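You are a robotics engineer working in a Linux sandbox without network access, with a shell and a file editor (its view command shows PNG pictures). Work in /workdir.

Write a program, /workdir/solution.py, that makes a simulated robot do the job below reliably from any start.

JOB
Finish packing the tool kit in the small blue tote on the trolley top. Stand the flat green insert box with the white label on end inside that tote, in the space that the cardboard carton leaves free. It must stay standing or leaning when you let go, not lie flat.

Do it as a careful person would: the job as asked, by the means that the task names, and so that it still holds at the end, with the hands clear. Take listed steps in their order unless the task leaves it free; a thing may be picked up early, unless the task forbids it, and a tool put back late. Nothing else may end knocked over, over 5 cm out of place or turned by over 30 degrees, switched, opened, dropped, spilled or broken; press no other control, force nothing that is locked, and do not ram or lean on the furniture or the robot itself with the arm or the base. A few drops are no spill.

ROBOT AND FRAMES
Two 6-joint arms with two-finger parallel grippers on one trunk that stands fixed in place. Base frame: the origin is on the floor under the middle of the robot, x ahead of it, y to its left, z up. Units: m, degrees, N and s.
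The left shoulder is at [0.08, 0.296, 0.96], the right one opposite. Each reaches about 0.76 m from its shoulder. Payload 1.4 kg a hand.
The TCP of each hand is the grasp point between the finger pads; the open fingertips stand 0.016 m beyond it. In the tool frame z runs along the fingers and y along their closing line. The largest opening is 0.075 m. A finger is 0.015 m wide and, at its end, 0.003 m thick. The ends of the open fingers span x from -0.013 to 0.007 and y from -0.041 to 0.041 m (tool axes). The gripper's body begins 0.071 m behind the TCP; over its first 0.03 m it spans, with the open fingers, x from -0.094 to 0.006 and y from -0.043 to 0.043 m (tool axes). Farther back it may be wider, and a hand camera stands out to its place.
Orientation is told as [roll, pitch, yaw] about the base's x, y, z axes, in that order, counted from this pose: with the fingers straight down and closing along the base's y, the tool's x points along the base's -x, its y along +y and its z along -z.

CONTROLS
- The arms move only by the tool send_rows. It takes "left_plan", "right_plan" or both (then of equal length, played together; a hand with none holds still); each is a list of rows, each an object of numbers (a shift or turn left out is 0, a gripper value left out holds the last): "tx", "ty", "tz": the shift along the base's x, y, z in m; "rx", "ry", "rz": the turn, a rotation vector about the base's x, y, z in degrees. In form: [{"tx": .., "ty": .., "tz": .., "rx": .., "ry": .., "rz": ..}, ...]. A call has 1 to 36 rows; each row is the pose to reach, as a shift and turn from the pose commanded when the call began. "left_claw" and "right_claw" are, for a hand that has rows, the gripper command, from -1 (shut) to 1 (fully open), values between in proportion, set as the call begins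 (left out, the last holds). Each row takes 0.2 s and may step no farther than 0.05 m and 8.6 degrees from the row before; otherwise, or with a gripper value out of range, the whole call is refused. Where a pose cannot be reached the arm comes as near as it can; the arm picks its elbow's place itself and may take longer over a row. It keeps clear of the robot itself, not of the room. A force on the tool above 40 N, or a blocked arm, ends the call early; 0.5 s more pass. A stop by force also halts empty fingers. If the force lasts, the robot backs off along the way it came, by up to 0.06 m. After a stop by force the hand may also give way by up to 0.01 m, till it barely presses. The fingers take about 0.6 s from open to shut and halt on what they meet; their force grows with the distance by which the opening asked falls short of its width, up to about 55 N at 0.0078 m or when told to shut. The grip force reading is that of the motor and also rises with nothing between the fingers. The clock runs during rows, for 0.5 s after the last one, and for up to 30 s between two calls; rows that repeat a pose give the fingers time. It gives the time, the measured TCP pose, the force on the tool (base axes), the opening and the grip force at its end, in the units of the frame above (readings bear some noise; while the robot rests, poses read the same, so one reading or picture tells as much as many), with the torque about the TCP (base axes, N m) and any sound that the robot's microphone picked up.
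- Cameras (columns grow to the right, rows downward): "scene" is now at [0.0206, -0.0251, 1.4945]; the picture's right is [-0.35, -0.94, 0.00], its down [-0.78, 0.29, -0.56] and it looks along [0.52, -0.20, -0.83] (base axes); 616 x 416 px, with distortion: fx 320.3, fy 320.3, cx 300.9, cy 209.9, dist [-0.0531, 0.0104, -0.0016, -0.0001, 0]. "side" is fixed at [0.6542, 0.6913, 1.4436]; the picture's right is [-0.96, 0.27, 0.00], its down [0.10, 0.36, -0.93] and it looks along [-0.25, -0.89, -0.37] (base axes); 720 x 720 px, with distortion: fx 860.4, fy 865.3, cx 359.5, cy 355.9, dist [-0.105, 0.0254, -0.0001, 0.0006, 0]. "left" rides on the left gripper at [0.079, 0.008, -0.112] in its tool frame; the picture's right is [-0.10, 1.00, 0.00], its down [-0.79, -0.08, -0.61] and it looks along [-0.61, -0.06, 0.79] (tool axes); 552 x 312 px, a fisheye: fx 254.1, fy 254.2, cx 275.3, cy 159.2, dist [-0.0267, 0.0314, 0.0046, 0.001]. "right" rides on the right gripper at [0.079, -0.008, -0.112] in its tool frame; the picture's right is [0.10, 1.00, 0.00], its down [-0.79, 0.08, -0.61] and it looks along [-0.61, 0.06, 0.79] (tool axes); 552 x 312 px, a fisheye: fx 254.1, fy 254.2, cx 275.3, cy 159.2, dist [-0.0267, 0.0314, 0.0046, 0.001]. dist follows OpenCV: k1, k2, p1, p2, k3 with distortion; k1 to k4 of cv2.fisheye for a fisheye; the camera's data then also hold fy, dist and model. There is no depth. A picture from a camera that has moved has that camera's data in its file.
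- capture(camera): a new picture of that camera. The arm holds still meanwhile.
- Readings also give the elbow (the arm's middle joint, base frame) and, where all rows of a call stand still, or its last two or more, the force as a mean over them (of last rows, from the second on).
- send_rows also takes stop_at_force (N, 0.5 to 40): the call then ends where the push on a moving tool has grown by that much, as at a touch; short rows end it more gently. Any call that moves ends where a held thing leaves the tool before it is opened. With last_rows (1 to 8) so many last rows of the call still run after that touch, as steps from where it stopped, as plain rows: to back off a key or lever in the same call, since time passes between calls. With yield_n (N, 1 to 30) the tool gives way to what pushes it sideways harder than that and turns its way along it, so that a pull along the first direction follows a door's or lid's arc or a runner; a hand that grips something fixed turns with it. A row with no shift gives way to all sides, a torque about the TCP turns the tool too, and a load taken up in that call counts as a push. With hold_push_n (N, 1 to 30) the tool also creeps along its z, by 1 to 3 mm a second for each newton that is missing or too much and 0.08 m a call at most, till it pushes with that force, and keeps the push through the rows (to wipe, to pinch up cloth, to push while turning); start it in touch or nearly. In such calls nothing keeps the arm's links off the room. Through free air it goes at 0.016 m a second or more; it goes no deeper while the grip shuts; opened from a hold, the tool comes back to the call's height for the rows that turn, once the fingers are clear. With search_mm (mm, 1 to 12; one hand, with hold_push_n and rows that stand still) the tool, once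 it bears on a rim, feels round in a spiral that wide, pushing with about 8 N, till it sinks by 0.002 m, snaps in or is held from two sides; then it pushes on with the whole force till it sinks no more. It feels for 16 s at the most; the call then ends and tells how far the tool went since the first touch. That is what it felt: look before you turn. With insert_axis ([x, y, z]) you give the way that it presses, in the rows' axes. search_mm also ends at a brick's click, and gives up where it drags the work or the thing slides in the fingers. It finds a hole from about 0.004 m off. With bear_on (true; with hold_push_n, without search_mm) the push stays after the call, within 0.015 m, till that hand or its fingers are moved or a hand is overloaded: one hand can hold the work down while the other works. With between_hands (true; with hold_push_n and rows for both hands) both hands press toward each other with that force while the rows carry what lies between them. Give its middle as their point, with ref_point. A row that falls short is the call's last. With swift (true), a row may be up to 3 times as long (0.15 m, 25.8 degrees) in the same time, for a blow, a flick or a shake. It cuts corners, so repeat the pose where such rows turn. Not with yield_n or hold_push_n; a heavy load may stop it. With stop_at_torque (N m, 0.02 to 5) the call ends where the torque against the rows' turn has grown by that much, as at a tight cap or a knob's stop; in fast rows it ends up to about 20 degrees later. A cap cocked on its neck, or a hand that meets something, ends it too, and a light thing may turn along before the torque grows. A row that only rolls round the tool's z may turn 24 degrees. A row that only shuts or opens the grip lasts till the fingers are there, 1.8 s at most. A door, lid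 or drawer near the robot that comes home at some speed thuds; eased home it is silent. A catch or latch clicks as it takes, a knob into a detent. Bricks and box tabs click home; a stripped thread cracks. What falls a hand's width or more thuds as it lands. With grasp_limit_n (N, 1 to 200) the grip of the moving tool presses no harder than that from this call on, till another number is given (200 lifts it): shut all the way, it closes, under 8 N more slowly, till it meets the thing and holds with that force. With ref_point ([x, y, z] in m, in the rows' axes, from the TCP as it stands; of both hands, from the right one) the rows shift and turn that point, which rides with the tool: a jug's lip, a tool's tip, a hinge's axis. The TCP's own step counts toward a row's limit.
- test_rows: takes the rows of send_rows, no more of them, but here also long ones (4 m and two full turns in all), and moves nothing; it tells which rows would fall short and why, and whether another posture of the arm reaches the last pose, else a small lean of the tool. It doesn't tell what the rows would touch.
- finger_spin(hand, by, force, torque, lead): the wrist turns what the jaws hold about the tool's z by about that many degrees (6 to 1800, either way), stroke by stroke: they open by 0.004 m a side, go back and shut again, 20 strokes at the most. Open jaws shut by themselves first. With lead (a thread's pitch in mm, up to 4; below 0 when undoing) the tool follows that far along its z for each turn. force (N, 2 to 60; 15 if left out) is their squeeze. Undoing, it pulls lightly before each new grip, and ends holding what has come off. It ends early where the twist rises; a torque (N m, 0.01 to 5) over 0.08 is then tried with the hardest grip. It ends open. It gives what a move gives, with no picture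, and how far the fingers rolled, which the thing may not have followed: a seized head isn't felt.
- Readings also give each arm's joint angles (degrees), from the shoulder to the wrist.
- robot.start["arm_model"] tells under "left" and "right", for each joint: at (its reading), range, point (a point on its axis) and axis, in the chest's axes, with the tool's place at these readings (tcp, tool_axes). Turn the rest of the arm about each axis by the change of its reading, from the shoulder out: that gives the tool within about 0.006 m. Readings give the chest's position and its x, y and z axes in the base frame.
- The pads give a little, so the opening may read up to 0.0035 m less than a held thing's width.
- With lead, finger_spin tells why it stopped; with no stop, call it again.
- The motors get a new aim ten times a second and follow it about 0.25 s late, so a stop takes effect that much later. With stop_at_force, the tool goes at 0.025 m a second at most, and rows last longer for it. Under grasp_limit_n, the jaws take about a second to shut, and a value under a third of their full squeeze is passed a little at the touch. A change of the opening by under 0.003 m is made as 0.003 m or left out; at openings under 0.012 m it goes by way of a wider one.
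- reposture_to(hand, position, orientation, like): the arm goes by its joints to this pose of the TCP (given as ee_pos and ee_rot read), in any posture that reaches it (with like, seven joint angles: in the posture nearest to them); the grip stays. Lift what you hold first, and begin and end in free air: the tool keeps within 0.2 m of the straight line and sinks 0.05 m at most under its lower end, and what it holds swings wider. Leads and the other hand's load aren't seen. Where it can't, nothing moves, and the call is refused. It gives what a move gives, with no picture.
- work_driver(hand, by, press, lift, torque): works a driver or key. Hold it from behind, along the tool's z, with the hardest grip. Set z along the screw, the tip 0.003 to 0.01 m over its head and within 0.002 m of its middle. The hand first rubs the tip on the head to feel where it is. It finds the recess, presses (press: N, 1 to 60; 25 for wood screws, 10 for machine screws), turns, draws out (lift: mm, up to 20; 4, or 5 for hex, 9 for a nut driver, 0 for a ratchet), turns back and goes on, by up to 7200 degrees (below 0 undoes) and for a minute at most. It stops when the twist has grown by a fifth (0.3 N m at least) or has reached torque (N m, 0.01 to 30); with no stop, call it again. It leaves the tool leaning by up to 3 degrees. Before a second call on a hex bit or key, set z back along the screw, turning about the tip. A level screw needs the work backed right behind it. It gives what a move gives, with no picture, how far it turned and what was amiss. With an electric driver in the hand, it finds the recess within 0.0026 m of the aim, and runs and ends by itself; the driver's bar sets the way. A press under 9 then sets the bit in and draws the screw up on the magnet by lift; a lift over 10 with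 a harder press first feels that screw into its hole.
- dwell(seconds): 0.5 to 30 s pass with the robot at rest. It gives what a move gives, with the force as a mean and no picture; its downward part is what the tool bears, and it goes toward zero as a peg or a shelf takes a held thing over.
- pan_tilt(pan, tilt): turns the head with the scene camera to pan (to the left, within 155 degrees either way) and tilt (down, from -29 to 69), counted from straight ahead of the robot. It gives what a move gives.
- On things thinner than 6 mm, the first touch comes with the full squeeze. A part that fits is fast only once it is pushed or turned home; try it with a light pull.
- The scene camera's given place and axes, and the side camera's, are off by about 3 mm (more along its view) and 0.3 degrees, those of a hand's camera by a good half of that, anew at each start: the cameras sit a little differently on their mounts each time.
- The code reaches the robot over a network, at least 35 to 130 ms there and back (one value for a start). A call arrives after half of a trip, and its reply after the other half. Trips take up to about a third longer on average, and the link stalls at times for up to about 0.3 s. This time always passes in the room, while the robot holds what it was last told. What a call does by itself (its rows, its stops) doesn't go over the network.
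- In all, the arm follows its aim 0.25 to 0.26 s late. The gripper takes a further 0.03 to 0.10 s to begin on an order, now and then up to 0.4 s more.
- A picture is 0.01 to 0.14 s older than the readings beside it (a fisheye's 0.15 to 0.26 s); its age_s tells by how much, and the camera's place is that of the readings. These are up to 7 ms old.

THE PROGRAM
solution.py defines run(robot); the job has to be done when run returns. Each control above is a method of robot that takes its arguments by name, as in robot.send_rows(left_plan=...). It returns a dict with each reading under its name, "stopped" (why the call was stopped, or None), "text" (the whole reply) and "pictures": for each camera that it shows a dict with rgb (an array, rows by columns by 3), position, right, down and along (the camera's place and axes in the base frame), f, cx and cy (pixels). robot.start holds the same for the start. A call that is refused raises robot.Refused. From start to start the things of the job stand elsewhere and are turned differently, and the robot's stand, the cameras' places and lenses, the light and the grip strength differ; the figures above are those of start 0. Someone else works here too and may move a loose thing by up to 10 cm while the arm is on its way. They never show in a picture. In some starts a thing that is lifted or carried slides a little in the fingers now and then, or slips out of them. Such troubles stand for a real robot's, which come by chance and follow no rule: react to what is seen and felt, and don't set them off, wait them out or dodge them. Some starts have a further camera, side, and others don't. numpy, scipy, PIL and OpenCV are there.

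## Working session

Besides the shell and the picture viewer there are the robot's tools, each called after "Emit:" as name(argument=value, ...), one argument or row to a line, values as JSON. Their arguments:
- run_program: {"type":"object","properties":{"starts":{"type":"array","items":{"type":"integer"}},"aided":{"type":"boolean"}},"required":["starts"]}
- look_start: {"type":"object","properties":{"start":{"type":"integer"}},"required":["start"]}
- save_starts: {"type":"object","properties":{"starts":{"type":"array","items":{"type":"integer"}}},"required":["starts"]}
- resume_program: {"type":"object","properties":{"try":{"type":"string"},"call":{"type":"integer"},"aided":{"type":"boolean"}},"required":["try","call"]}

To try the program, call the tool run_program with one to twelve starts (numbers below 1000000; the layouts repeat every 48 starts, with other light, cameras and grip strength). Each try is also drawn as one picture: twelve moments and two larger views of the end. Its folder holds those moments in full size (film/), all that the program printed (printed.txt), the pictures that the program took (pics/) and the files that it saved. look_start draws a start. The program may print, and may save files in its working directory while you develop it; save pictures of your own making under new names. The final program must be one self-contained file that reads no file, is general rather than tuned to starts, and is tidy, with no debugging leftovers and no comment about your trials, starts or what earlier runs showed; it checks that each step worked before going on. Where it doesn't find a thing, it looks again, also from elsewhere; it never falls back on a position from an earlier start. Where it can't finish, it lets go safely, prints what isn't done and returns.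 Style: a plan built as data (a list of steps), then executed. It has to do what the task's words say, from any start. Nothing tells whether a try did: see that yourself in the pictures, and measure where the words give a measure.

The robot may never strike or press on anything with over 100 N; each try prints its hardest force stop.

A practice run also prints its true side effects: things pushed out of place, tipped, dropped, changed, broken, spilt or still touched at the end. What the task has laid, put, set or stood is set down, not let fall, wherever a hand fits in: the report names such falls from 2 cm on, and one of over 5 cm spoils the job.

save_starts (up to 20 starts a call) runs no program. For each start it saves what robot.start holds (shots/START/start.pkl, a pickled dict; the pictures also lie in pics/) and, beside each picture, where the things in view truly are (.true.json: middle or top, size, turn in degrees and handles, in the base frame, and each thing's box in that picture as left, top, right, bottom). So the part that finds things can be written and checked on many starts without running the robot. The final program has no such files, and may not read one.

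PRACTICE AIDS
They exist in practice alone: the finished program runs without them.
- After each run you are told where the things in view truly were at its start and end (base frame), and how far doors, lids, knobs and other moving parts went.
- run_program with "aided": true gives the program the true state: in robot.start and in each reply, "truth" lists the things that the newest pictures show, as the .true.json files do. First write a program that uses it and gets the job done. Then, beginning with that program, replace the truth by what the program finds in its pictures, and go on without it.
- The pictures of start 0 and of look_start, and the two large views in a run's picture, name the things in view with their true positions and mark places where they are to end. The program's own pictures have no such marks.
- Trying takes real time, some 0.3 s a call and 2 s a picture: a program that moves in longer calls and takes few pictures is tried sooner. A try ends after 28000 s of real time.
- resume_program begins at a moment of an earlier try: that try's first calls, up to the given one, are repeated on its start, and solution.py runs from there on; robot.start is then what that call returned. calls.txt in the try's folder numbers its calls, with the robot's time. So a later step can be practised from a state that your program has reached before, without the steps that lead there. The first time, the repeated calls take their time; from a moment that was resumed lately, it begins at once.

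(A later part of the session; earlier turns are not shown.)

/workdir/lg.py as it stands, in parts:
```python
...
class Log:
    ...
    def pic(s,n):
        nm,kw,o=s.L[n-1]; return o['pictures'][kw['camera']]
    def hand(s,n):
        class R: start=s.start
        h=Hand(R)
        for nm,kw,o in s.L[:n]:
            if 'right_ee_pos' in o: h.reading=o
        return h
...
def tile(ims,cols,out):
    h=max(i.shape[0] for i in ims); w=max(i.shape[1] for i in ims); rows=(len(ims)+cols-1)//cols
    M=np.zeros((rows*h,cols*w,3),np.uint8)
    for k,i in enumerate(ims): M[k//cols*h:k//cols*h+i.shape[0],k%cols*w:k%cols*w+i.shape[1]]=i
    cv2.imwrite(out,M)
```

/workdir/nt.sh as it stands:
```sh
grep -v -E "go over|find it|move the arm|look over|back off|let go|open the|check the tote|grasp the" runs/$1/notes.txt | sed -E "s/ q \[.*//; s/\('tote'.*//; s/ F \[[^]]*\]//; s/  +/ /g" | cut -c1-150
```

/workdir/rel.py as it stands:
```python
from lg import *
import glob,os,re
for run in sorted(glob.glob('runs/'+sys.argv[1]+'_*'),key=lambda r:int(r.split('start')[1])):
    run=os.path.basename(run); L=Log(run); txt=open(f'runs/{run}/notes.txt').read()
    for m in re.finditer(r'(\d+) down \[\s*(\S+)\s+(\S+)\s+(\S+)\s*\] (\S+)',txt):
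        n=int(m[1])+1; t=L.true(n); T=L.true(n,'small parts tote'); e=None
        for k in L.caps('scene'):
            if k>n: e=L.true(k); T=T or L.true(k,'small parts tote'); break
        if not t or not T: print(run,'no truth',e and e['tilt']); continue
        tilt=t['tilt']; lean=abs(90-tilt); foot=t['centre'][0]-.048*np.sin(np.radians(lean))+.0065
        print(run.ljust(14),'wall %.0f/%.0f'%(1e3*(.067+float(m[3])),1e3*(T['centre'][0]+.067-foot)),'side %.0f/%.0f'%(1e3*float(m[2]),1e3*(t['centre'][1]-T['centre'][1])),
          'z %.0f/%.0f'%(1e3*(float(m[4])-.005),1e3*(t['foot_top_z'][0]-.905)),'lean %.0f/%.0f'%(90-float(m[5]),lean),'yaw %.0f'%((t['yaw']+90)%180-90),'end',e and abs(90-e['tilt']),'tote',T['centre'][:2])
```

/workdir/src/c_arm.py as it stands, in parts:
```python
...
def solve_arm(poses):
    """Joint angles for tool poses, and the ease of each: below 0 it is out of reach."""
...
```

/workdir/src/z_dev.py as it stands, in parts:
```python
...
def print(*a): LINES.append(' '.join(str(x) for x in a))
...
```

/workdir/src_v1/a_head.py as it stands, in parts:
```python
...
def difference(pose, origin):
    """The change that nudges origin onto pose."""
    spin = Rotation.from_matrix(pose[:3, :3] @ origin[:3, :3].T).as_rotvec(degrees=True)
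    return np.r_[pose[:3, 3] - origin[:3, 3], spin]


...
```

Emit:
run_program(
  starts=[50,98,60,61,62,63,64,65,66,67,102,107],
  aided=true,
)

```text
start 50: the program ran to its end; ended at 167 s after 117 calls; force stops 0; side effects: none; picture: runs/017_start50/film.png
truly, at the start (base frame, m): carbide insert box middle [0.585, -0.386, 0.906], turned 178.0 degrees; small parts tote middle [0.6, -0.031, 0.95], turned -90.0 degrees; circlips carton middle [0.6, -0.086, 0.925], turned -90.0 degrees; ring gauge middle [0.5, 0.335, 0.528], turned -90.0 degrees; steel bush middle [0.55, -0.255, 0.54], turned -90.0 degrees; hand tap middle [0.479, -0.148, 0.526], turned 60.0 degrees; flange nut middle [0.48, 0.135, 0.528], turned -90.0 degrees; hand tap middle [0.548, 0.203, 0.524], turned 40.0 degrees
truly, at the end (base frame, m): carbide insert box middle [0.644, 0.0, 0.952], turned 0.0 degrees; small parts tote middle [0.6, -0.031, 0.95], turned -90.0 degrees; ring gauge middle [0.5, 0.335, 0.528], turned -90.0 degrees; flange nut middle [0.48, 0.135, 0.528], turned -90.0 degrees; hand tap middle [0.548, 0.203, 0.524], turned 40.0 degrees
carry stand SLIP !tip_it_upright_o stand !dip_its_foot_int stand The job is done

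start 98: the program ran to its end; ended at 90 s after 70 calls; force stops 0; side effects: none; picture: runs/017_start98/film.png
truly, at the start (base frame, m): carbide insert box middle [0.585, -0.386, 0.906], turned 178.0 degrees; small parts tote middle [0.6, -0.031, 0.95], turned -90.0 degrees; circlips carton middle [0.6, -0.086, 0.925], turned -90.0 degrees; ring gauge middle [0.5, 0.335, 0.528], turned -90.0 degrees; steel bush middle [0.55, -0.255, 0.54], turned -90.0 degrees; hand tap middle [0.479, -0.148, 0.526], turned 60.0 degrees; flange nut middle [0.48, 0.135, 0.528], turned -90.0 degrees; hand tap middle [0.548, 0.203, 0.524], turned 40.0 degrees
truly, at the end (base frame, m): carbide insert box middle [0.647, 0.011, 0.953], turned 1.0 degrees; small parts tote middle [0.6, -0.031, 0.95], turned -90.0 degrees; ring gauge middle [0.5, 0.335, 0.528], turned -90.0 degrees; flange nut middle [0.48, 0.135, 0.528], turned -90.0 degrees; hand tap middle [0.548, 0.203, 0.524], turned 40.0 degrees
carry stand The job is done

start 60: the program ran to its end; ended at 79 s after 50 calls; force stops 0; side effects: none; picture: runs/017_start60/film.png
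truly, at the start (base frame, m): carbide insert box middle [0.597, -0.222, 0.906], turned -129.0 degrees; small parts tote middle [0.5, -0.031, 0.95], turned -90.0 degrees; circlips carton middle [0.5, -0.086, 0.925], turned -90.0 degrees; twist drill middle [0.806, -0.185, 0.94], turned -104.0 degrees; gauge case middle [0.8, -0.15, 0.917], turned -90.0 degrees
truly, at the end (base frame, m): carbide insert box middle [0.546, 0.017, 0.953], turned 1.0 degrees; small parts tote middle [0.5, -0.031, 0.95], turned -90.0 degrees; circlips carton middle [0.5, -0.086, 0.925], turned -90.0 degrees
carry stand The job is done

start 61: the program ran to its end; ended at 73 s after 52 calls; force stops 0; side effects: none; picture: runs/017_start61/film.png
truly, at the start (base frame, m): carbide insert box middle [0.499, -0.389, 0.906], turned -121.0 degrees; small parts tote middle [0.55, -0.081, 0.95], turned -90.0 degrees; circlips carton middle [0.55, -0.136, 0.925], turned -90.0 degrees; hand tap middle [0.429, -0.198, 0.526], turned 60.0 degrees; ring gauge middle [0.45, 0.285, 0.528], turned -90.0 degrees; steel bush middle [0.5, -0.305, 0.54], turned -90.0 degrees; flange nut middle [0.43, 0.085, 0.528], turned -90.0 degrees; hand tap middle [0.498, 0.153, 0.524], turned 40.0 degrees
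truly, at the end (base frame, m): carbide insert box middle [0.596, -0.036, 0.953], turned 0.0 degrees; small parts tote middle [0.55, -0.081, 0.95], turned -90.0 degrees; ring gauge middle [0.45, 0.285, 0.528], turned -90.0 degrees; circlips carton middle [0.55, -0.136, 0.925], turned -90.0 degrees; flange nut middle [0.43, 0.085, 0.528], turned -90.0 degrees; hand tap middle [0.498, 0.153, 0.524], turned 40.0 degrees
carry stand The job is done

start 62: the program ran to its end; ended at 75 s after 52 calls; force stops 0; side effects: none; picture: runs/017_start62/film.png
truly, at the start (base frame, m): carbide insert box middle [0.549, -0.353, 0.906], turned 14.0 degrees; small parts tote middle [0.55, -0.031, 0.95], turned -90.0 degrees; circlips carton middle [0.55, -0.086, 0.925], turned -90.0 degrees; hand tap middle [0.429, -0.148, 0.526], turned 60.0 degrees; ring gauge middle [0.45, 0.335, 0.528], turned -90.0 degrees; flange nut middle [0.43, 0.135, 0.528], turned -90.0 degrees; steel bush middle [0.5, -0.255, 0.54], turned -90.0 degrees; hand tap middle [0.498, 0.203, 0.524], turned 40.0 degrees
truly, at the end (base frame, m): carbide insert box middle [0.596, 0.016, 0.953], turned -179.0 degrees; small parts tote middle [0.55, -0.031, 0.95], turned -90.0 degrees; ring gauge middle [0.45, 0.335, 0.528], turned -90.0 degrees; flange nut middle [0.43, 0.135, 0.528], turned -90.0 degrees; hand tap middle [0.498, 0.203, 0.524], turned 40.0 degrees; circlips carton middle [0.55, -0.086, 0.925], turned -90.0 degrees
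carry stand The job is done

start 63: the program ran to its end; ended at 89 s after 70 calls; force stops 0; side effects: none; picture: runs/017_start63/film.png
truly, at the start (base frame, m): carbide insert box middle [0.504, -0.27, 0.906], turned -42.0 degrees; small parts tote middle [0.6, -0.031, 0.95], turned -90.0 degrees; circlips carton middle [0.6, -0.086, 0.925], turned -90.0 degrees; ring gauge middle [0.5, 0.335, 0.528], turned -90.0 degrees; steel bush middle [0.55, -0.255, 0.54], turned -90.0 degrees; hand tap middle [0.479, -0.148, 0.526], turned 60.0 degrees; flange nut middle [0.48, 0.135, 0.528], turned -90.0 degrees; hand tap middle [0.548, 0.203, 0.524], turned 40.0 degrees
truly, at the end (base frame, m): carbide insert box middle [0.646, 0.013, 0.953], turned -180.0 degrees; small parts tote middle [0.6, -0.031, 0.95], turned -90.0 degrees; ring gauge middle [0.5, 0.335, 0.528], turned -90.0 degrees; flange nut middle [0.48, 0.135, 0.528], turned -90.0 degrees; hand tap middle [0.548, 0.203, 0.524], turned 40.0 degrees
carry !close_in_on_it:_ carry stand The job is done

start 64: the program ran to its end; ended at 58 s after 40 calls; force stops 0; side effects: none; picture: runs/017_start64/film.png
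truly, at the start (base frame, m): carbide insert box middle [0.473, -0.294, 0.906], turned -90.0 degrees; small parts tote middle [0.5, -0.081, 0.95], turned -90.0 degrees; drawing middle [0.712, 0.26, 0.9], its own corners [[0.542, 0.197, 0.9], [0.829, 0.121, 0.901], [0.882, 0.324, 0.9], [0.595, 0.4, 0.899]], 100% lying open; circlips carton middle [0.5, -0.136, 0.925], turned -90.0 degrees
truly, at the end (base frame, m): carbide insert box middle [0.546, -0.035, 0.953], turned 0.0 degrees; small parts tote middle [0.5, -0.081, 0.95], turned -90.0 degrees; circlips carton middle [0.5, -0.136, 0.925], turned -90.0 degrees; drawing middle [0.712, 0.26, 0.9], its own corners [[0.542, 0.197, 0.9], [0.829, 0.121, 0.901], [0.882, 0.324, 0.9], [0.595, 0.4, 0.899]], 100% lying open
carry !close_in_on_it:_ stand The job is done

start 65: the program ran to its end; ended at 416 s after 264 calls; force stops 0; side effects: none; picture: runs/017_start65/film.png
truly, at the start (base frame, m): carbide insert box middle [0.668, -0.201, 0.906], turned 115.0 degrees; small parts tote middle [0.55, -0.031, 0.95], turned -90.0 degrees; circlips carton middle [0.55, -0.086, 0.925], turned -90.0 degrees; hand tap middle [0.429, -0.148, 0.526], turned 60.0 degrees; ring gauge middle [0.45, 0.335, 0.528], turned -90.0 degrees; flange nut middle [0.43, 0.135, 0.528], turned -90.0 degrees; steel bush middle [0.5, -0.255, 0.54], turned -90.0 degrees; hand tap middle [0.498, 0.203, 0.524], turned 40.0 degrees
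truly, at the end (base frame, m): carbide insert box middle [0.657, -0.245, 0.906], turned 116.0 degrees; small parts tote middle [0.55, -0.031, 0.95], turned -90.0 degrees; circlips carton middle [0.55, -0.086, 0.925], turned -90.0 degrees; twist drill middle [0.856, -0.185, 0.94], turned -104.0 degrees; gauge case middle [0.85, -0.15, 0.917], turned -90.0 degrees; ring gauge middle [0.45, 0.335, 0.528], turned -90.0 degrees; flange nut middle [0.43, 0.135, 0.528], turned -90.0 degrees; steel bush middle [0.5, -0.255, 0.54], turned -90.0 degrees; hand tap middle [0.498, 0.203, 0.524], turned 40.0 degrees
drag drag !close_in_on_it:_ drag drag drag drag drag drag drag drag drag drag drag drag drag drag drag drag drag drag Not done: the b

start 66: the program ran to its end; ended at 69 s after 49 calls; force stops 0; side effects: none; picture: runs/017_start66/film.png
truly, at the start (base frame, m): carbide insert box middle [0.467, -0.277, 0.906], turned 131.0 degrees; small parts tote middle [0.55, -0.081, 0.95], turned -90.0 degrees; circlips carton middle [0.55, -0.136, 0.925], turned -90.0 degrees; hand tap middle [0.429, -0.198, 0.526], turned 60.0 degrees; ring gauge middle [0.45, 0.285, 0.528], turned -90.0 degrees; steel bush middle [0.5, -0.305, 0.54], turned -90.0 degrees; flange nut middle [0.43, 0.085, 0.528], turned -90.0 degrees; hand tap middle [0.498, 0.153, 0.524], turned 40.0 degrees
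truly, at the end (base frame, m): carbide insert box middle [0.598, -0.034, 0.953], turned 0.0 degrees; small parts tote middle [0.55, -0.081, 0.95], turned -90.0 degrees; ring gauge middle [0.45, 0.285, 0.528], turned -90.0 degrees; flange nut middle [0.43, 0.085, 0.528], turned -90.0 degrees; circlips carton middle [0.55, -0.136, 0.925], turned -90.0 degrees; hand tap middle [0.498, 0.153, 0.524], turned 40.0 degrees
carry SLIP !carry_the_box_to stand The job is done

start 67: the program ran to its end; ended at 80 s after 59 calls; force stops 0; side effects: none; picture: runs/017_start67/film.png
truly, at the start (base frame, m): carbide insert box middle [0.575, -0.402, 0.906], turned 131.0 degrees; small parts tote middle [0.6, -0.081, 0.95], turned -90.0 degrees; circlips carton middle [0.6, -0.136, 0.925], turned -90.0 degrees; ring gauge middle [0.5, 0.285, 0.528], turned -90.0 degrees; hand tap middle [0.479, -0.198, 0.526], turned 60.0 degrees; steel bush middle [0.55, -0.305, 0.54], turned -90.0 degrees
truly, at the end (base frame, m): carbide insert box middle [0.642, -0.068, 0.952], turned 0.0 degrees; small parts tote middle [0.6, -0.081, 0.95], turned -90.0 degrees; ring gauge middle [0.5, 0.285, 0.528], turned -90.0 degrees
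carry stand The job is done

start 102: the program ran to its end; ended at 72 s after 48 calls; force stops 0; side effects: none; picture: runs/017_start102/film.png
truly, at the start (base frame, m): carbide insert box middle [0.593, -0.221, 0.906], turned 143.0 degrees; small parts tote middle [0.55, -0.031, 0.95], turned -90.0 degrees; circlips carton middle [0.55, -0.086, 0.925], turned -90.0 degrees; hand tap middle [0.429, -0.148, 0.526], turned 60.0 degrees; flange nut middle [0.43, 0.135, 0.528], turned -90.0 degrees; ring gauge middle [0.45, 0.335, 0.528], turned -90.0 degrees; steel bush middle [0.5, -0.255, 0.54], turned -90.0 degrees; hand tap middle [0.498, 0.203, 0.524], turned 40.0 degrees
truly, at the end (base frame, m): carbide insert box middle [0.597, 0.011, 0.953], turned 0.0 degrees; small parts tote middle [0.55, -0.031, 0.95], turned -90.0 degrees; flange nut middle [0.43, 0.135, 0.528], turned -90.0 degrees; ring gauge middle [0.45, 0.335, 0.528], turned -90.0 degrees; hand tap middle [0.498, 0.203, 0.524], turned 40.0 degrees; circlips carton middle [0.55, -0.086, 0.925], turned -90.0 degrees
carry stand The job is done

start 107: the program ran to its end; ended at 94 s after 62 calls; force stops 0; side effects: none; picture: runs/017_start107/film.png
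truly, at the start (base frame, m): carbide insert box middle [0.528, -0.18, 0.906], turned -178.0 degrees; small parts tote middle [0.5, -0.031, 0.95], turned -90.0 degrees; circlips carton middle [0.5, -0.086, 0.925], turned -90.0 degrees; twist drill middle [0.806, -0.185, 0.94], turned -104.0 degrees; gauge case middle [0.8, -0.15, 0.917], turned -90.0 degrees
truly, at the end (base frame, m): carbide insert box middle [0.546, 0.021, 0.953], turned -1.0 degrees; small parts tote middle [0.5, -0.031, 0.95], turned -90.0 degrees; circlips carton middle [0.5, -0.086, 0.925], turned -90.0 degrees
drag carry stand The job is done
```

```bash
cd /workdir && sh nt.sh 017_start65 | head -48 | cut -c1-160; echo; sh nt.sh 017_start50 | grep -n -A12 -B12 "could not dip" | cut -c1-150; python rel.py 017
```

```text
 [4 scene] ('box', [0.668, -0.201, 0.906], 115.0, 0, [0.9, 0.913]) 
4 find the box and a move for it: t 4.4 [0.2754, -0.3221, 1.1845] [0.4, -47.6, -6.3] w 0.075 0.0
 4 MOVE drag True [ 0.6831 -0.1987] 115.834 [0.0017 0.0121 0.029 ] [-0.1045 -0.7562 -0.646 ] [ 0.6124 -0.2694]
 6 sight 0.982 [-0.0078 0.0054 -0.0068 -3.8146 6.885 -4.6119]
 10 miss 0.981 [0.0098 0.0069 0.0149] [-0.0055 0.0011 -0.0052 -3.867 5.2214 -5.9792]
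10 close in on it: t 15.0 [0.6606, -0.1907, 0.9472] [23.5, -35.2, -25.7] w 0.0138 0.1
 13 pressed [ 0.6725 -0.1968 0.9289] [9.1, 1.0, 2.0]
14 drag the box nearer: t 21.4 [0.5985, -0.2703, 0.918] [24.6, -37.2, -28.2] w 0.0138 0.0
 [18 scene] ('box', [0.668, -0.202, 0.906], 115.0, 0, [0.9, 0.913]) 
18 find the box and a move for it: t 26.7 [0.2798, -0.3201, 1.1907] [0.2, -48.7, -5.9] w 0.0138 0.1
 18 MOVE drag True [ 0.6832 -0.1991] 115.525 [0.0017 0.0121 0.029 ] [-0.1045 -0.7562 -0.646 ] [ 0.6125 -0.2698]
 20 sight 0.966 [ 0.006 0.0014 -0.0178 -1.9973 4.5748 -3.5361]
 22 miss 0.223 [ 0.0166 -0.0048 0.0153] [ 0.0017 -0.0103 -0.013 -1.3958 5.826 -1.4121]
Trouble: could not close in on it: the box is not where it was
28 find the box and a move for it: t 41.7 [0.2793, -0.3199, 1.1965] [0.8, -49.1, -6.5] w 0.0138 0.0
 28 MOVE drag True [ 0.6832 -0.1993] 114.736 [0.0017 0.0121 0.029 ] [-0.1045 -0.7562 -0.646 ] [ 0.6125 -0.27 ]
 30 sight 0.984 [-0.0136 0.0018 -0.005 -0.3823 2.5809 -2.1767]
 33 miss 0.983 [0.0077 0.0039 0.0189] [-0.0127 0.0004 -0.0054 -0.2353 2.3341 -2.3291]
33 close in on it: t 51.1 [0.6542, -0.1963, 0.9498] [30.5, -37.9, -28.3] w 0.0138 0.1
 38 pressed [ 0.6644 -0.2021 0.9279] [3.0, -0.1, 3.3]
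39 drag the box nearer: t 58.9 [0.5974, -0.2715, 0.9148] [31.2, -38.7, -28.9] w 0.0136 0.0
 [43 scene] ('box', [0.669, -0.202, 0.906], 115.0, 0, [0.9, 0.913]) 
43 find the box and a move for it: t 64.3 [0.2819, -0.3201, 1.1901] [0.5, -48.8, -6.2] w 0.0138 0.1
 43 MOVE drag True [ 0.6841 -0.1991] 115.827 [0.0017 0.0121 0.029 ] [-0.1045 -0.7562 -0.646 ] [ 0.6134 -0.2698]
 45 sight 0.952 [-0.0094 0.0033 -0.0062 -3.2932 7.5138 -3.4508]
 48 miss 0.985 [0.0062 0.0066 0.0215] [-0.0078 0.002 -0.0053 -3.6568 6.5669 -4.5064]
48 close in on it: t 73.9 [0.6622, -0.1938, 0.9537] [24.6, -35.2, -25.2] w 0.0138 0.1
 54 pressed [ 0.6711 -0.1974 0.9287] [6.1, 0.1, 4.2]
55 drag the box nearer: t 82.6 [0.6055, -0.2641, 0.9219] [25.7, -37.3, -26.9] w 0.0138 0.2
 [59 scene] ('box', [0.626, -0.246, 0.906], 119.0, 0, [0.9, 0.913]) 
59 find the box and a move for it: t 88.0 [0.2789, -0.3201, 1.1936] [0.5, -49.1, -5.9] w 0.0138 0.1
 59 MOVE drag True [ 0.641 -0.2454] 120.898 [0.008 0.008 0.0268] [-0.5 -0.5 -0.7071] [ 0.5486 -0.2837]
 61 sight 1.0 [-0.0129 0.0008 -0.0048 -0.7649 1.8053 -3.6235]
 64 miss 0.977 [0.0057 0.0038 0.0194] [-0.0118 -0.0004 -0.0053 -0.9369 1.2442 -3.925 ]
64 close in on it: t 97.1 [0.6136, -0.2383, 0.9477] [-1.7, -43.6, -16.7] w 0.0138 0.0
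 67 pressed [ 0.6253 -0.24 0.9254] [4.0, 1.1, 2.8]
68 drag the box nearer: t 103.4 [0.5325, -0.2792, 0.9123] [-1.9, -45.1, -17.0] w 0.0138 0.0
 [72 scene] ('box', [0.627, -0.246, 0.906], 119.0, 0, [0.9, 0.913]) 
72 find the box and a move for it: t 108.3 [0.2829, -0.3209, 1.1885] [0.8, -48.5, -6.7] w 0.0138 0.2
 72 MOVE drag True [ 0.6412 -0.2452] 121.015 [0.008 0.008 0.0268] [-0.5 -0.5 -0.7071] [ 0.5488 -0.2834]
 74 sight 1.0 [-0.0128 0.0001 -0.0046 -0.6559 2.0262 -3.7357]
 77 miss 0.98 [0.0045 0.0044 0.0208] [-0.0122 -0.0009 -0.0056 -0.6333 1.5611 -4.1967]
77 close in on it: t 117.6 [0.6136, -0.24, 0.9489] [-1.7, -43.4, -17.0] w 0.0138 0.1
 81 pressed [ 0.6234 -0.2413 0.9257] [1.8, 0.4, 3.2]
82 drag the box nearer: t 124.8 [0.5353, -0.2797, 0.9122] [-0.7, -44.6, -17.8] w 0.0138 0.3
 [86 scene] ('box', [0.628, -0.246, 0.906], 119.0, 0, [0.9, 0.913]) 
86 find the box and a move for it: t 129.8 [0.2804, -0.3215, 1.1891] [0.0, -48.6, -6.3] w 0.0138 0.1
 86 MOVE drag True [ 0.6428 -0.2452] 120.916 [0.008 0.008 0.0268] [-0.5 -0.5 -0.7071] [ 0.5504 -0.2835]

37-70 bring the fingers round it: t 91.3 [0.4719, -0.2961, 0.9144] [1.7, 13.9, 107.8] w 0.0624 0.4
38-73 lift it: t 96.5 [0.4672, -0.2943, 0.9291] [3.1, 12.4, 107.8] w 0.0396 18.7
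39- [74 right] ('box', [0.48, -0.325, 0.919], 110.0, 2, [0.911, 0.927]) 
40- 74 held 0.96 [ 0.001 -0.0018 -0.0006 1.0879 1.2194 -1.5654] [0.036 0.0005 0.0136] 0.942
41-74 check the grip: t 96.5 [0.4672, -0.2943, 0.9291] [3.1, 12.4, 107.8] w 0.0396 18.7
42- 74 stand 270.0 0.009 [ 0.04 -0.032] 73.5
43-75 tip it upright over the tote: t 103.6 [0.6098, 0.0028, 1.1158] [3.1, -73.5, -3.2] w 0.0396 17.7
44- [76 right] ('box', [0.62, 0.005, 1.081], 180.0, 100, [1.033, 1.13]) 
45- 76 held 0.979 [ 0.0023 0.0015 0.0108 -0.4819 -9.3428 1.4633] [ 0.0438 -0.0001 0.0168] 0.923
46-76 check the grip again: t 103.6 [0.6098, 0.0028, 1.1158] [3.1, -73.5, -3.2] w 0.0396 17.7
47- [77 scene] ('box', [0.62, 0.005, 1.081], 180.0, 100, [1.032, 1.129]) 
48- 77 check tote 0.568 [ 0. 0.0014 -0. -0.0014 0.0002 0.3408] (np.float64(-0.093), np.float64(-0.016999999999999932), np.float64(-0.04499999999999996
49:Trouble: could not dip its foot into the tote: the box cannot be stood from this grip
50-80 rise out of the tote: t 105.5 [0.6099, 0.0029, 1.1156] [3.1, -73.5, -3.1] w 0.0396 17.4
51- 80 low way None
52-81 carry the box to a free place: t 112.4 [0.4616, -0.323, 0.9405] [-0.5, 20.8, 103.8] w 0.0396 18.2
53-83 set it down: t 114.6 [0.4576, -0.3288, 0.9191] [0.6, 21.6, 104.9] w 0.0396 17.7
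54- [88 scene] ('box', [0.47, -0.368, 0.906], 106.0, 0, [0.9, 0.913]) 
55-88 find the box and a move for it: t 123.1 [0.2782, -0.3249, 1.1908] [-1.5, -48.0, -5.3] w 0.0615 0.0
56- 88 MOVE stand True [ 0.4734 -0.3691] 107.825 [0.0346 0. 0.0121] [-0.225 0. -0.9744] False
57- 90 sight 1.0 [-0.0061 0.0015 -0.0058 -0.7743 1.3083 -2.8436]
58- 92 miss 0.961 [-0.0066 -0.0018 0.021 ] [-0.0051 0.001 -0.005 -0.694 1.252 -2.7065]
59-92 close in on it: t 132.6 [0.4634, -0.3402, 0.9343] [1.5, 13.5, 106.2] w 0.0615 0.0
60- 97 miss 0.97 [-0.0006 0.0014 0.0014] [-0.0041 0.0013 -0.0051 -0.6828 1.0632 -2.6815]
61-97 bring the fingers round it: t 136.4 [0.4594, -0.3351, 0.9147] [1.6, 13.7, 105.5] w 0.0615 0.3
017_start50    wall 31/33 side 30/31 z 2/1 lean 15/11 yaw -1 end 19 tote [0.6, -0.031]
017_start60    wall 28/28 side 47/47 z -0/0 lean 16/16 yaw -1 end 16 tote [0.5, -0.031]
017_start61    wall 30/29 side 45/45 z -2/0 lean 16/15 yaw 0 end 17 tote [0.55, -0.081]
017_start62    wall 28/27 side 42/46 z -1/0 lean 16/15 yaw -2 end 16 tote [0.55, -0.031]
017_start63    wall 34/28 side 43/43 z 2/0 lean 16/14 yaw -4 end 17 tote [0.6, -0.031]
017_start64    wall 31/28 side 47/45 z -1/0 lean 15/12 yaw -4 end 17 tote [0.5, -0.081]
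017_start66    wall 28/24 side 47/46 z 0/0 lean 16/12 yaw -5 end 14 tote [0.55, -0.081]
017_start67    wall 33/37 side 16/14 z 1/0 lean 15/17 yaw 0 end 23 tote [0.6, -0.081]
017_start98    wall 32/26 side 43/43 z 1/0 lean 16/11 yaw -6 end 16 tote [0.6, -0.031]
017_start102   wall 31/26 side 46/42 z 0/0 lean 16/12 yaw 1 end 15 tote [0.55, -0.031]
017_start107   wall 28/29 side 54/52 z 2/0 lean 16/15 yaw -3 end 17 tote [0.5, -0.031]
```

```bash
cd /workdir && sh nt.sh 017_start67 | tail -27 | cut -c1-150; python - <<'EOF'
from lg import *
L=Log('017_start65')
for n in list(range(9,15))+list(range(63,69)):
    nm,kw,o=L.L[n-1]
    if nm!='send_rows': continue
    r=kw['right_plan'][-1]; cmd=np.array([r[k] for k in ('tx','ty','tz','rx','ry','rz')])
    got=difference(L.hand(n).pose,L.hand(n-1).pose)
    print(n,len(kw['right_plan']),'cmd',(cmd*(1e3,1e3,1e3,1,1,1)).round(1),'got',(got*(1e3,1e3,1e3,1,1,1)).round(1),'F',o['right_ft_force'],'ease %.3f'%solve_arm(L.hand(n).pose)[1],L.hand(n).joints)
tile([L.pic(n)['rgb'][...,::-1] for n in (6,10,61,64)],2,'/tmp/a.png')
EOF
```

```text
 33 stand 270.0 0.009 [ 0.035 -0.035] 75.0
34 tip it upright over the tote: t 54.2 [0.6121, -0.0433, 1.1229] [-2.3, -68.9, 0.4] w 0.0394 17.4
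 [35 right] ('box', [0.627, -0.045, 1.08], 165.0, 94, [1.032, 1.129]) 
 35 held 0.977 [-0.0007 -0.0001 0.0061 0.032 -4.319 -0.0512] [0.0388 0.0023 0.0144] 0.991
35 check the grip again: t 54.2 [0.6121, -0.0433, 1.1229] [-2.3, -68.9, 0.4] w 0.0394 17.4
 36 check tote 0.622 [-0.0001 0.0007 -0. -0.0006 0.0009 0.1907] (np.float64(-0.093), np.float64(-0.01499999999999993), np.float64(-0.089), np.float64(
 36 stand 270.0 0.005 [ 0.015 -0.035] 75.0
 [38 right] ('box', [0.627, -0.057, 1.027], 10.0, 86, [0.978, 1.075]) 
 38 held 0.979 [-0.0001 0. -0.0001 0.2213 -0.6225 0.1125] [0.0388 0.0022 0.0139] 0.993
 38 tote 0.87 [ 0.001 -0.0053 0.0036 0.1351 -0.5506 0.0096]
38 dip its foot into the tote: t 56.4 [0.619, -0.0574, 1.0709] [-1.3, -60.9, 0.6] w 0.0394 17.5
 38 stand 270.0 0.005 [ 0.015 -0.035] 75.0
 [40 right] ('box', [0.632, -0.066, 1.001], 2.0, 82, [0.952, 1.049]) 
 40 held 0.971 [ 0.0017 -0.0002 0.0012 0.1634 -0.1574 -0.0658] [0.0409 0.0023 0.0141] 0.993
 40 tote 0.884 [-0.0017 -0.0007 -0.0042 -0.0646 0.5727 0.1854]
40 lower it further: t 57.9 [0.6271, -0.066, 1.0467] [-0.3, -57.0, 0.1] w 0.0394 17.5
 40 stand 270.0 0.005 [ 0.015 -0.035] 75.0
 46 foot miss [ 0.0064 0.0036 0.0022 0.5878 -1.2942 -0.0873]
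 52 foot miss [-0.0012 0.0008 0.0015 -0.0362 0.0052 0.331 ]
 52 down [ 0.0158 -0.0338 0.0065] 74.994
 [53 right] ('box', [0.638, -0.067, 0.953], 0.0, 73, [0.905, 1.001]) 
53 set its foot on the floor: t 69.7 [0.6382, -0.0657, 0.9971] [-0.2, -50.8, 0.8] w 0.0394 17.6
54 let it lean on the wall: t 71.4 [0.6381, -0.0677, 1.0015] [-0.2, -50.8, 0.7] w 0.0537 0.1
56 draw the hand out: t 74.2 [0.6064, -0.0707, 1.0667] [0.6, -51.3, 0.0] w 0.0537 0.0
 [59 scene] ('box', [0.642, -0.068, 0.952], 0.0, 67, [0.905, 0.998]) 
59 find the box and a move for it: t 78.5 [0.2789, -0.3213, 1.1843] [-0.2, -48.2, -6.2] w 0.0537 0.1
The job is done.
9 1 cmd [-0.3 -1.3  8.4 -0.1 -0.4 -0.2] got [-0.7 -0.7  4.6 -0.3  0.2 -0.3] F [-7.4, -1.2, -3.7] ease 0.017 [ 7.8 53.  43.  42.6 87.7 26.9]
11 2 cmd [  7.9  -7.6 -15.8  -0.1  -2.4  -1.2] got [  6.9  -6.  -14.7   0.1  -2.2  -0.9] F [14.4, 2.4, 2.1] ease 0.026 [ 7.3 51.6 50.2 34.7 88.1 27. ]
12 1 cmd [ 1.  -1.6 -1.1 -0.1 -0.2 -0.2] got [ 0.5 -0.7 -0.8 -0.2 -0.1 -0.2] F [10.8, 1.5, 1.5] ease 0.026 [ 7.3 51.6 50.3 34.5 88.4 27. ]
13 3 cmd [  0.   0. -11.   0.   0.   0.] got [ 4.5  0.6 -2.8  0.3 -1.8 -0. ] F [9.1, 1.0, 2.0] ease 0.030 [ 7.3 50.9 53.2 30.4 88.4 27.1]
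14 13 cmd [-70.7 -70.7  -3.    0.    0.    0. ] got [-74.  -73.5 -10.9  -0.2   1.9  -0.7] F [6.9, 0.5, -0.1] ease 0.099 [-0.6 32.4 86.  18.4 83.4 21.8]
63 1 cmd [-3.4 -1.3 -5.4 -0.3  0.9  0.3] got [-2.1 -0.5 -7.6 -0.3  0.7  0.1] F [8.3, 1.7, 2.7] ease 0.056 [ 10.7  38.6  67.6  34.2 110.1  20.8]
65 2 cmd [  5.4  -3.7 -19.5  -0.2  -0.4  -0.1] got [  4.4  -1.7 -15.5  -0.2  -0.5  -0.1] F [0.2, 0.4, 2.2] ease 0.060 [ 10.6  39.7  69.7  30.6 110.3  20.6]
66 1 cmd [ 1.  -2.  -4.   0.1  0.  -0.1] got [ 0.4 -1.2 -5.5 -0.2  0.2 -0.1] F [0.4, 1.1, 1.8] ease 0.061 [ 10.5  40.   70.2  29.8 110.3  20.4]
67 3 cmd [  0.   0. -11.   0.   0.   0.] got [ 6.9  1.2 -1.3  0.4 -2.2  0.1] F [4.0, 1.1, 2.8] ease 0.065 [ 10.5  40.   71.7  26.1 110.4  20.3]
68 13 cmd [-92.4 -38.3  -3.    0.    0.    0. ] got [-92.8 -39.2 -13.1  -0.5   1.1  -0.4] F [5.3, 1.9, 1.6] ease 0.138 [  7.5  20.  105.2  13.  108.9  18. ]
```

View /tmp/a.png

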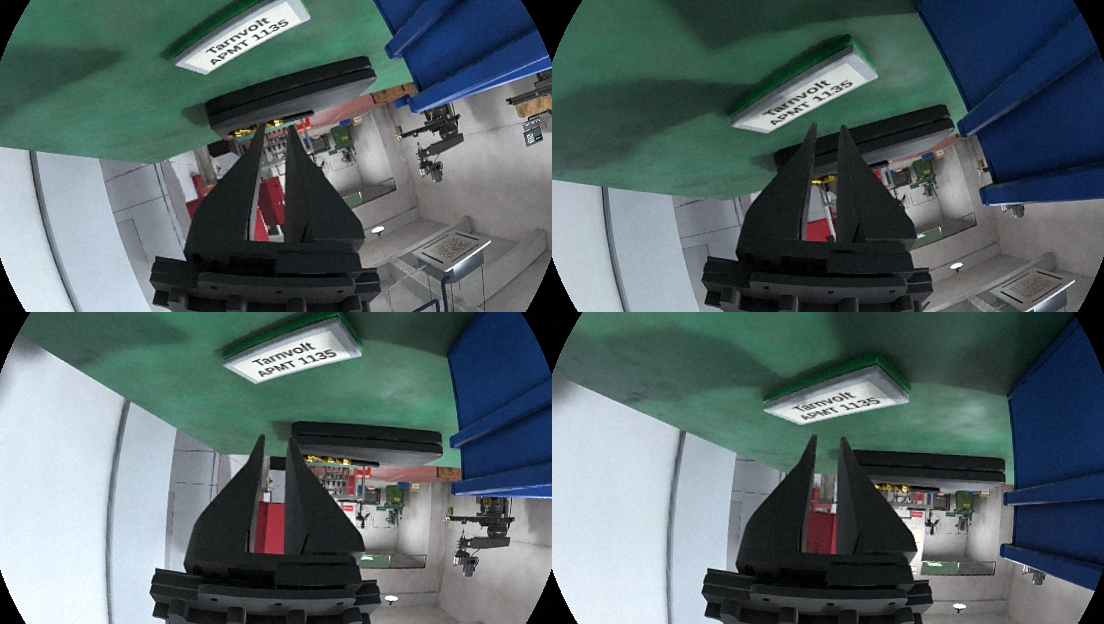

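```bash
cd /workdir && grep -n -A32 "def choose_rake" src_v1/*.py | cut -d- -f3- | cut -c1-140; grep -n -A10 "def rake" src_v1/*.py | cut -d- -f3- ; cat t11.py; cat t3.py | head -20; grep -c "MOVE drag" runs/01[1-7]*/notes.txt | grep -v ":0"; grep -c "MOVE rake" runs/0*/notes.txt | grep -v ":0"
```

```text
src_v1/d_plan.py:134:def choose_rake(room, box):
    """Fingertips behind one side of the box and how far to draw it, or None."""
    best = -np.inf, None
    for side in (0, 90, 180, 270):
        depth, opening = (BOX[0], 0.026) if side % 180 == 0 else (BOX[1], 0.045)
        tilt, twist, roll = grid(np.arange(-45, -4, 5), (0, -15, 15, -30, 30), (0, -8, 8))
        behind = depth / 2 + 0.02 + opening / 2 * np.abs(np.sin(np.radians(twist)))
        grips = grip_on_box(side, behind, tilt, twist, roll, opening, 0.003)
        here = approach_leeway(room, box @ grips, opening)
        for stroke in (0.04, 0.07, 0.10, 0.13):
            goal = box @ turn("z", side) @ shift(-stroke) @ turn("z", -side)
            if not lies_free(room, between(box, goal, 4)[1:], 0.012).all():
                break
            here = np.minimum(here, room.leeway(goal @ grips, opening))
            merit = np.minimum(here, 0.018) - 2e-4 * np.abs(twist) - 3e-4 * np.abs(roll) - 5e-5 * np.abs(tilt + 25)
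            k = np.argmax(np.where(here > 0.004, merit, -np.inf))
            after = approach_leeway(room, goal @ carrying_grips()[:300], GRIP_OPENING).max()
            score = merit[k] + min(after, 0.028) - 0.02 * stroke
            if here[k] > 0.004 and score > best[0]:
                best = score, Move("rake", grips[k], opening, goal)
    return best[1]


def choose_move(room, box):
    """Stand the box in the tote if it lies right for that, else bring it to lie better."""
    grips = upright_grips(room)
    leeway = approach_leeway(room, box @ grips, GRIP_OPENING)
    if leeway.max() > 0.012:
        return Move("stand", grips[np.argmax(np.minimum(leeway, 0.018))], GRIP_OPENING, None)
    move = choose_carry(room, box, grips) or choose_rake(room, box)
    if move is None:
        raise Trouble("the box lies out of reach")
    return move
src_v1/e_steps.py:83:    def rake(self, move):
        stroke = (move.goal - self.box)[:3, 3]
        self.hand.glide(shift(*stroke) @ self.hand.pose, 0.008)
        self.hand.glide(shift(*-0.1 * stroke) @ self.hand.pose, 0.008)

    def check_hold(self):
        self.holding = abs(self.hand.opening - BOX[1]) < 0.005
        if not self.holding:
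            raise Trouble("the box is not in the fingers")

    def grasp(self):
from t3 import *
rng=np.random.default_rng(int(sys.argv[1])); from collections import Counter
C=Counter()
for i in range(int(sys.argv[2])):
    tx,ty=rng.choice([.5,.55,.6]),rng.choice([-.031,-.081]); room=mkroom(tx,ty)
    while True:
        box=shift(rng.uniform(.36,.77),rng.uniform(-.5,-.12),TOP+BOX[2]/2)@turn('z',rng.uniform(0,180))
        if min(room.on_top(c) for c in place(box,cuboid(BOX))[:4])>0.0 and room.box_gap(box)>0.002 and np.abs(place(np.linalg.inv(room.tote),box[None,:3,3])[0,0])>0.1: break
    b0=box; out=[]; t0=time.time()
    for k in range(5):
        try: m=choose_move(room,box)
        except Trouble as e: out.append('FAIL'); break
        out.append(m.kind)
        if m.kind=='stand': break
        box=m.goal
    C[' '.join(out)]+=1
    if out[-1]!='stand' or len(out)>3: print(tx,ty,b0[:2,3],'%.0f'%heading(b0),'gap %.3f'%room.box_gap(b0),out,'%.1fs'%(time.time()-t0))
print(C)
from lg import *
def mkroom(tx,ty,dx=0,dy=0):
    top=np.float32([[tx-.205,ty-.422],[tx+.5,ty-.422],[tx+.5,ty+.5],[tx-.205,ty+.5]])
    return Room(top,shift(tx+dx,ty+dy,TOP)@turn('z',90),(-0.095,-0.015),[(shift(tx+.3,ty-.119,TOP),(0.06,0.115,0.05))])
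def desc(m):
    g=m.grip; return f'{m.kind} tilt {tiltof(g):.0f} at {g[:3,3].round(3)}'+('' if m.goal is None else f' -> {m.goal[:2,3]} {heading(m.goal):.0f}')
if __name__=='__main__':
  for n in range(20):
    T=dev.truth(n); room=mkroom(*T['small parts tote']['centre'][:2]); b=T['carbide insert box']
    box=shift(*b['centre'][:2],TOP+BOX[2]/2)@turn('z',b['yaw']); out=[]
    for k in range(4):
        t0=time.time(); m=choose_move(room,box); out.append(desc(m)+' %.1fs |'%(time.time()-t0))
        if m.kind=='stand': break
        box=m.goal
    p=dev.load(n)['pictures']['scene']; cl=find_clutter(p,find_top(p))
    print(n,room.tote[:2,3],b['centre'][:2],b['yaw'],*out); print('       ',[(c[:2,3].round(2),h[:2].round(2)) for c,h in cl])
runs/013_start11/notes.txt:1
runs/013_start9/notes.txt:19
runs/014_start17/notes.txt:1
runs/016_start59/notes.txt:1
runs/017_start107/notes.txt:1
runs/017_start65/notes.txt:20
runs/007_start11/notes.txt:1
```

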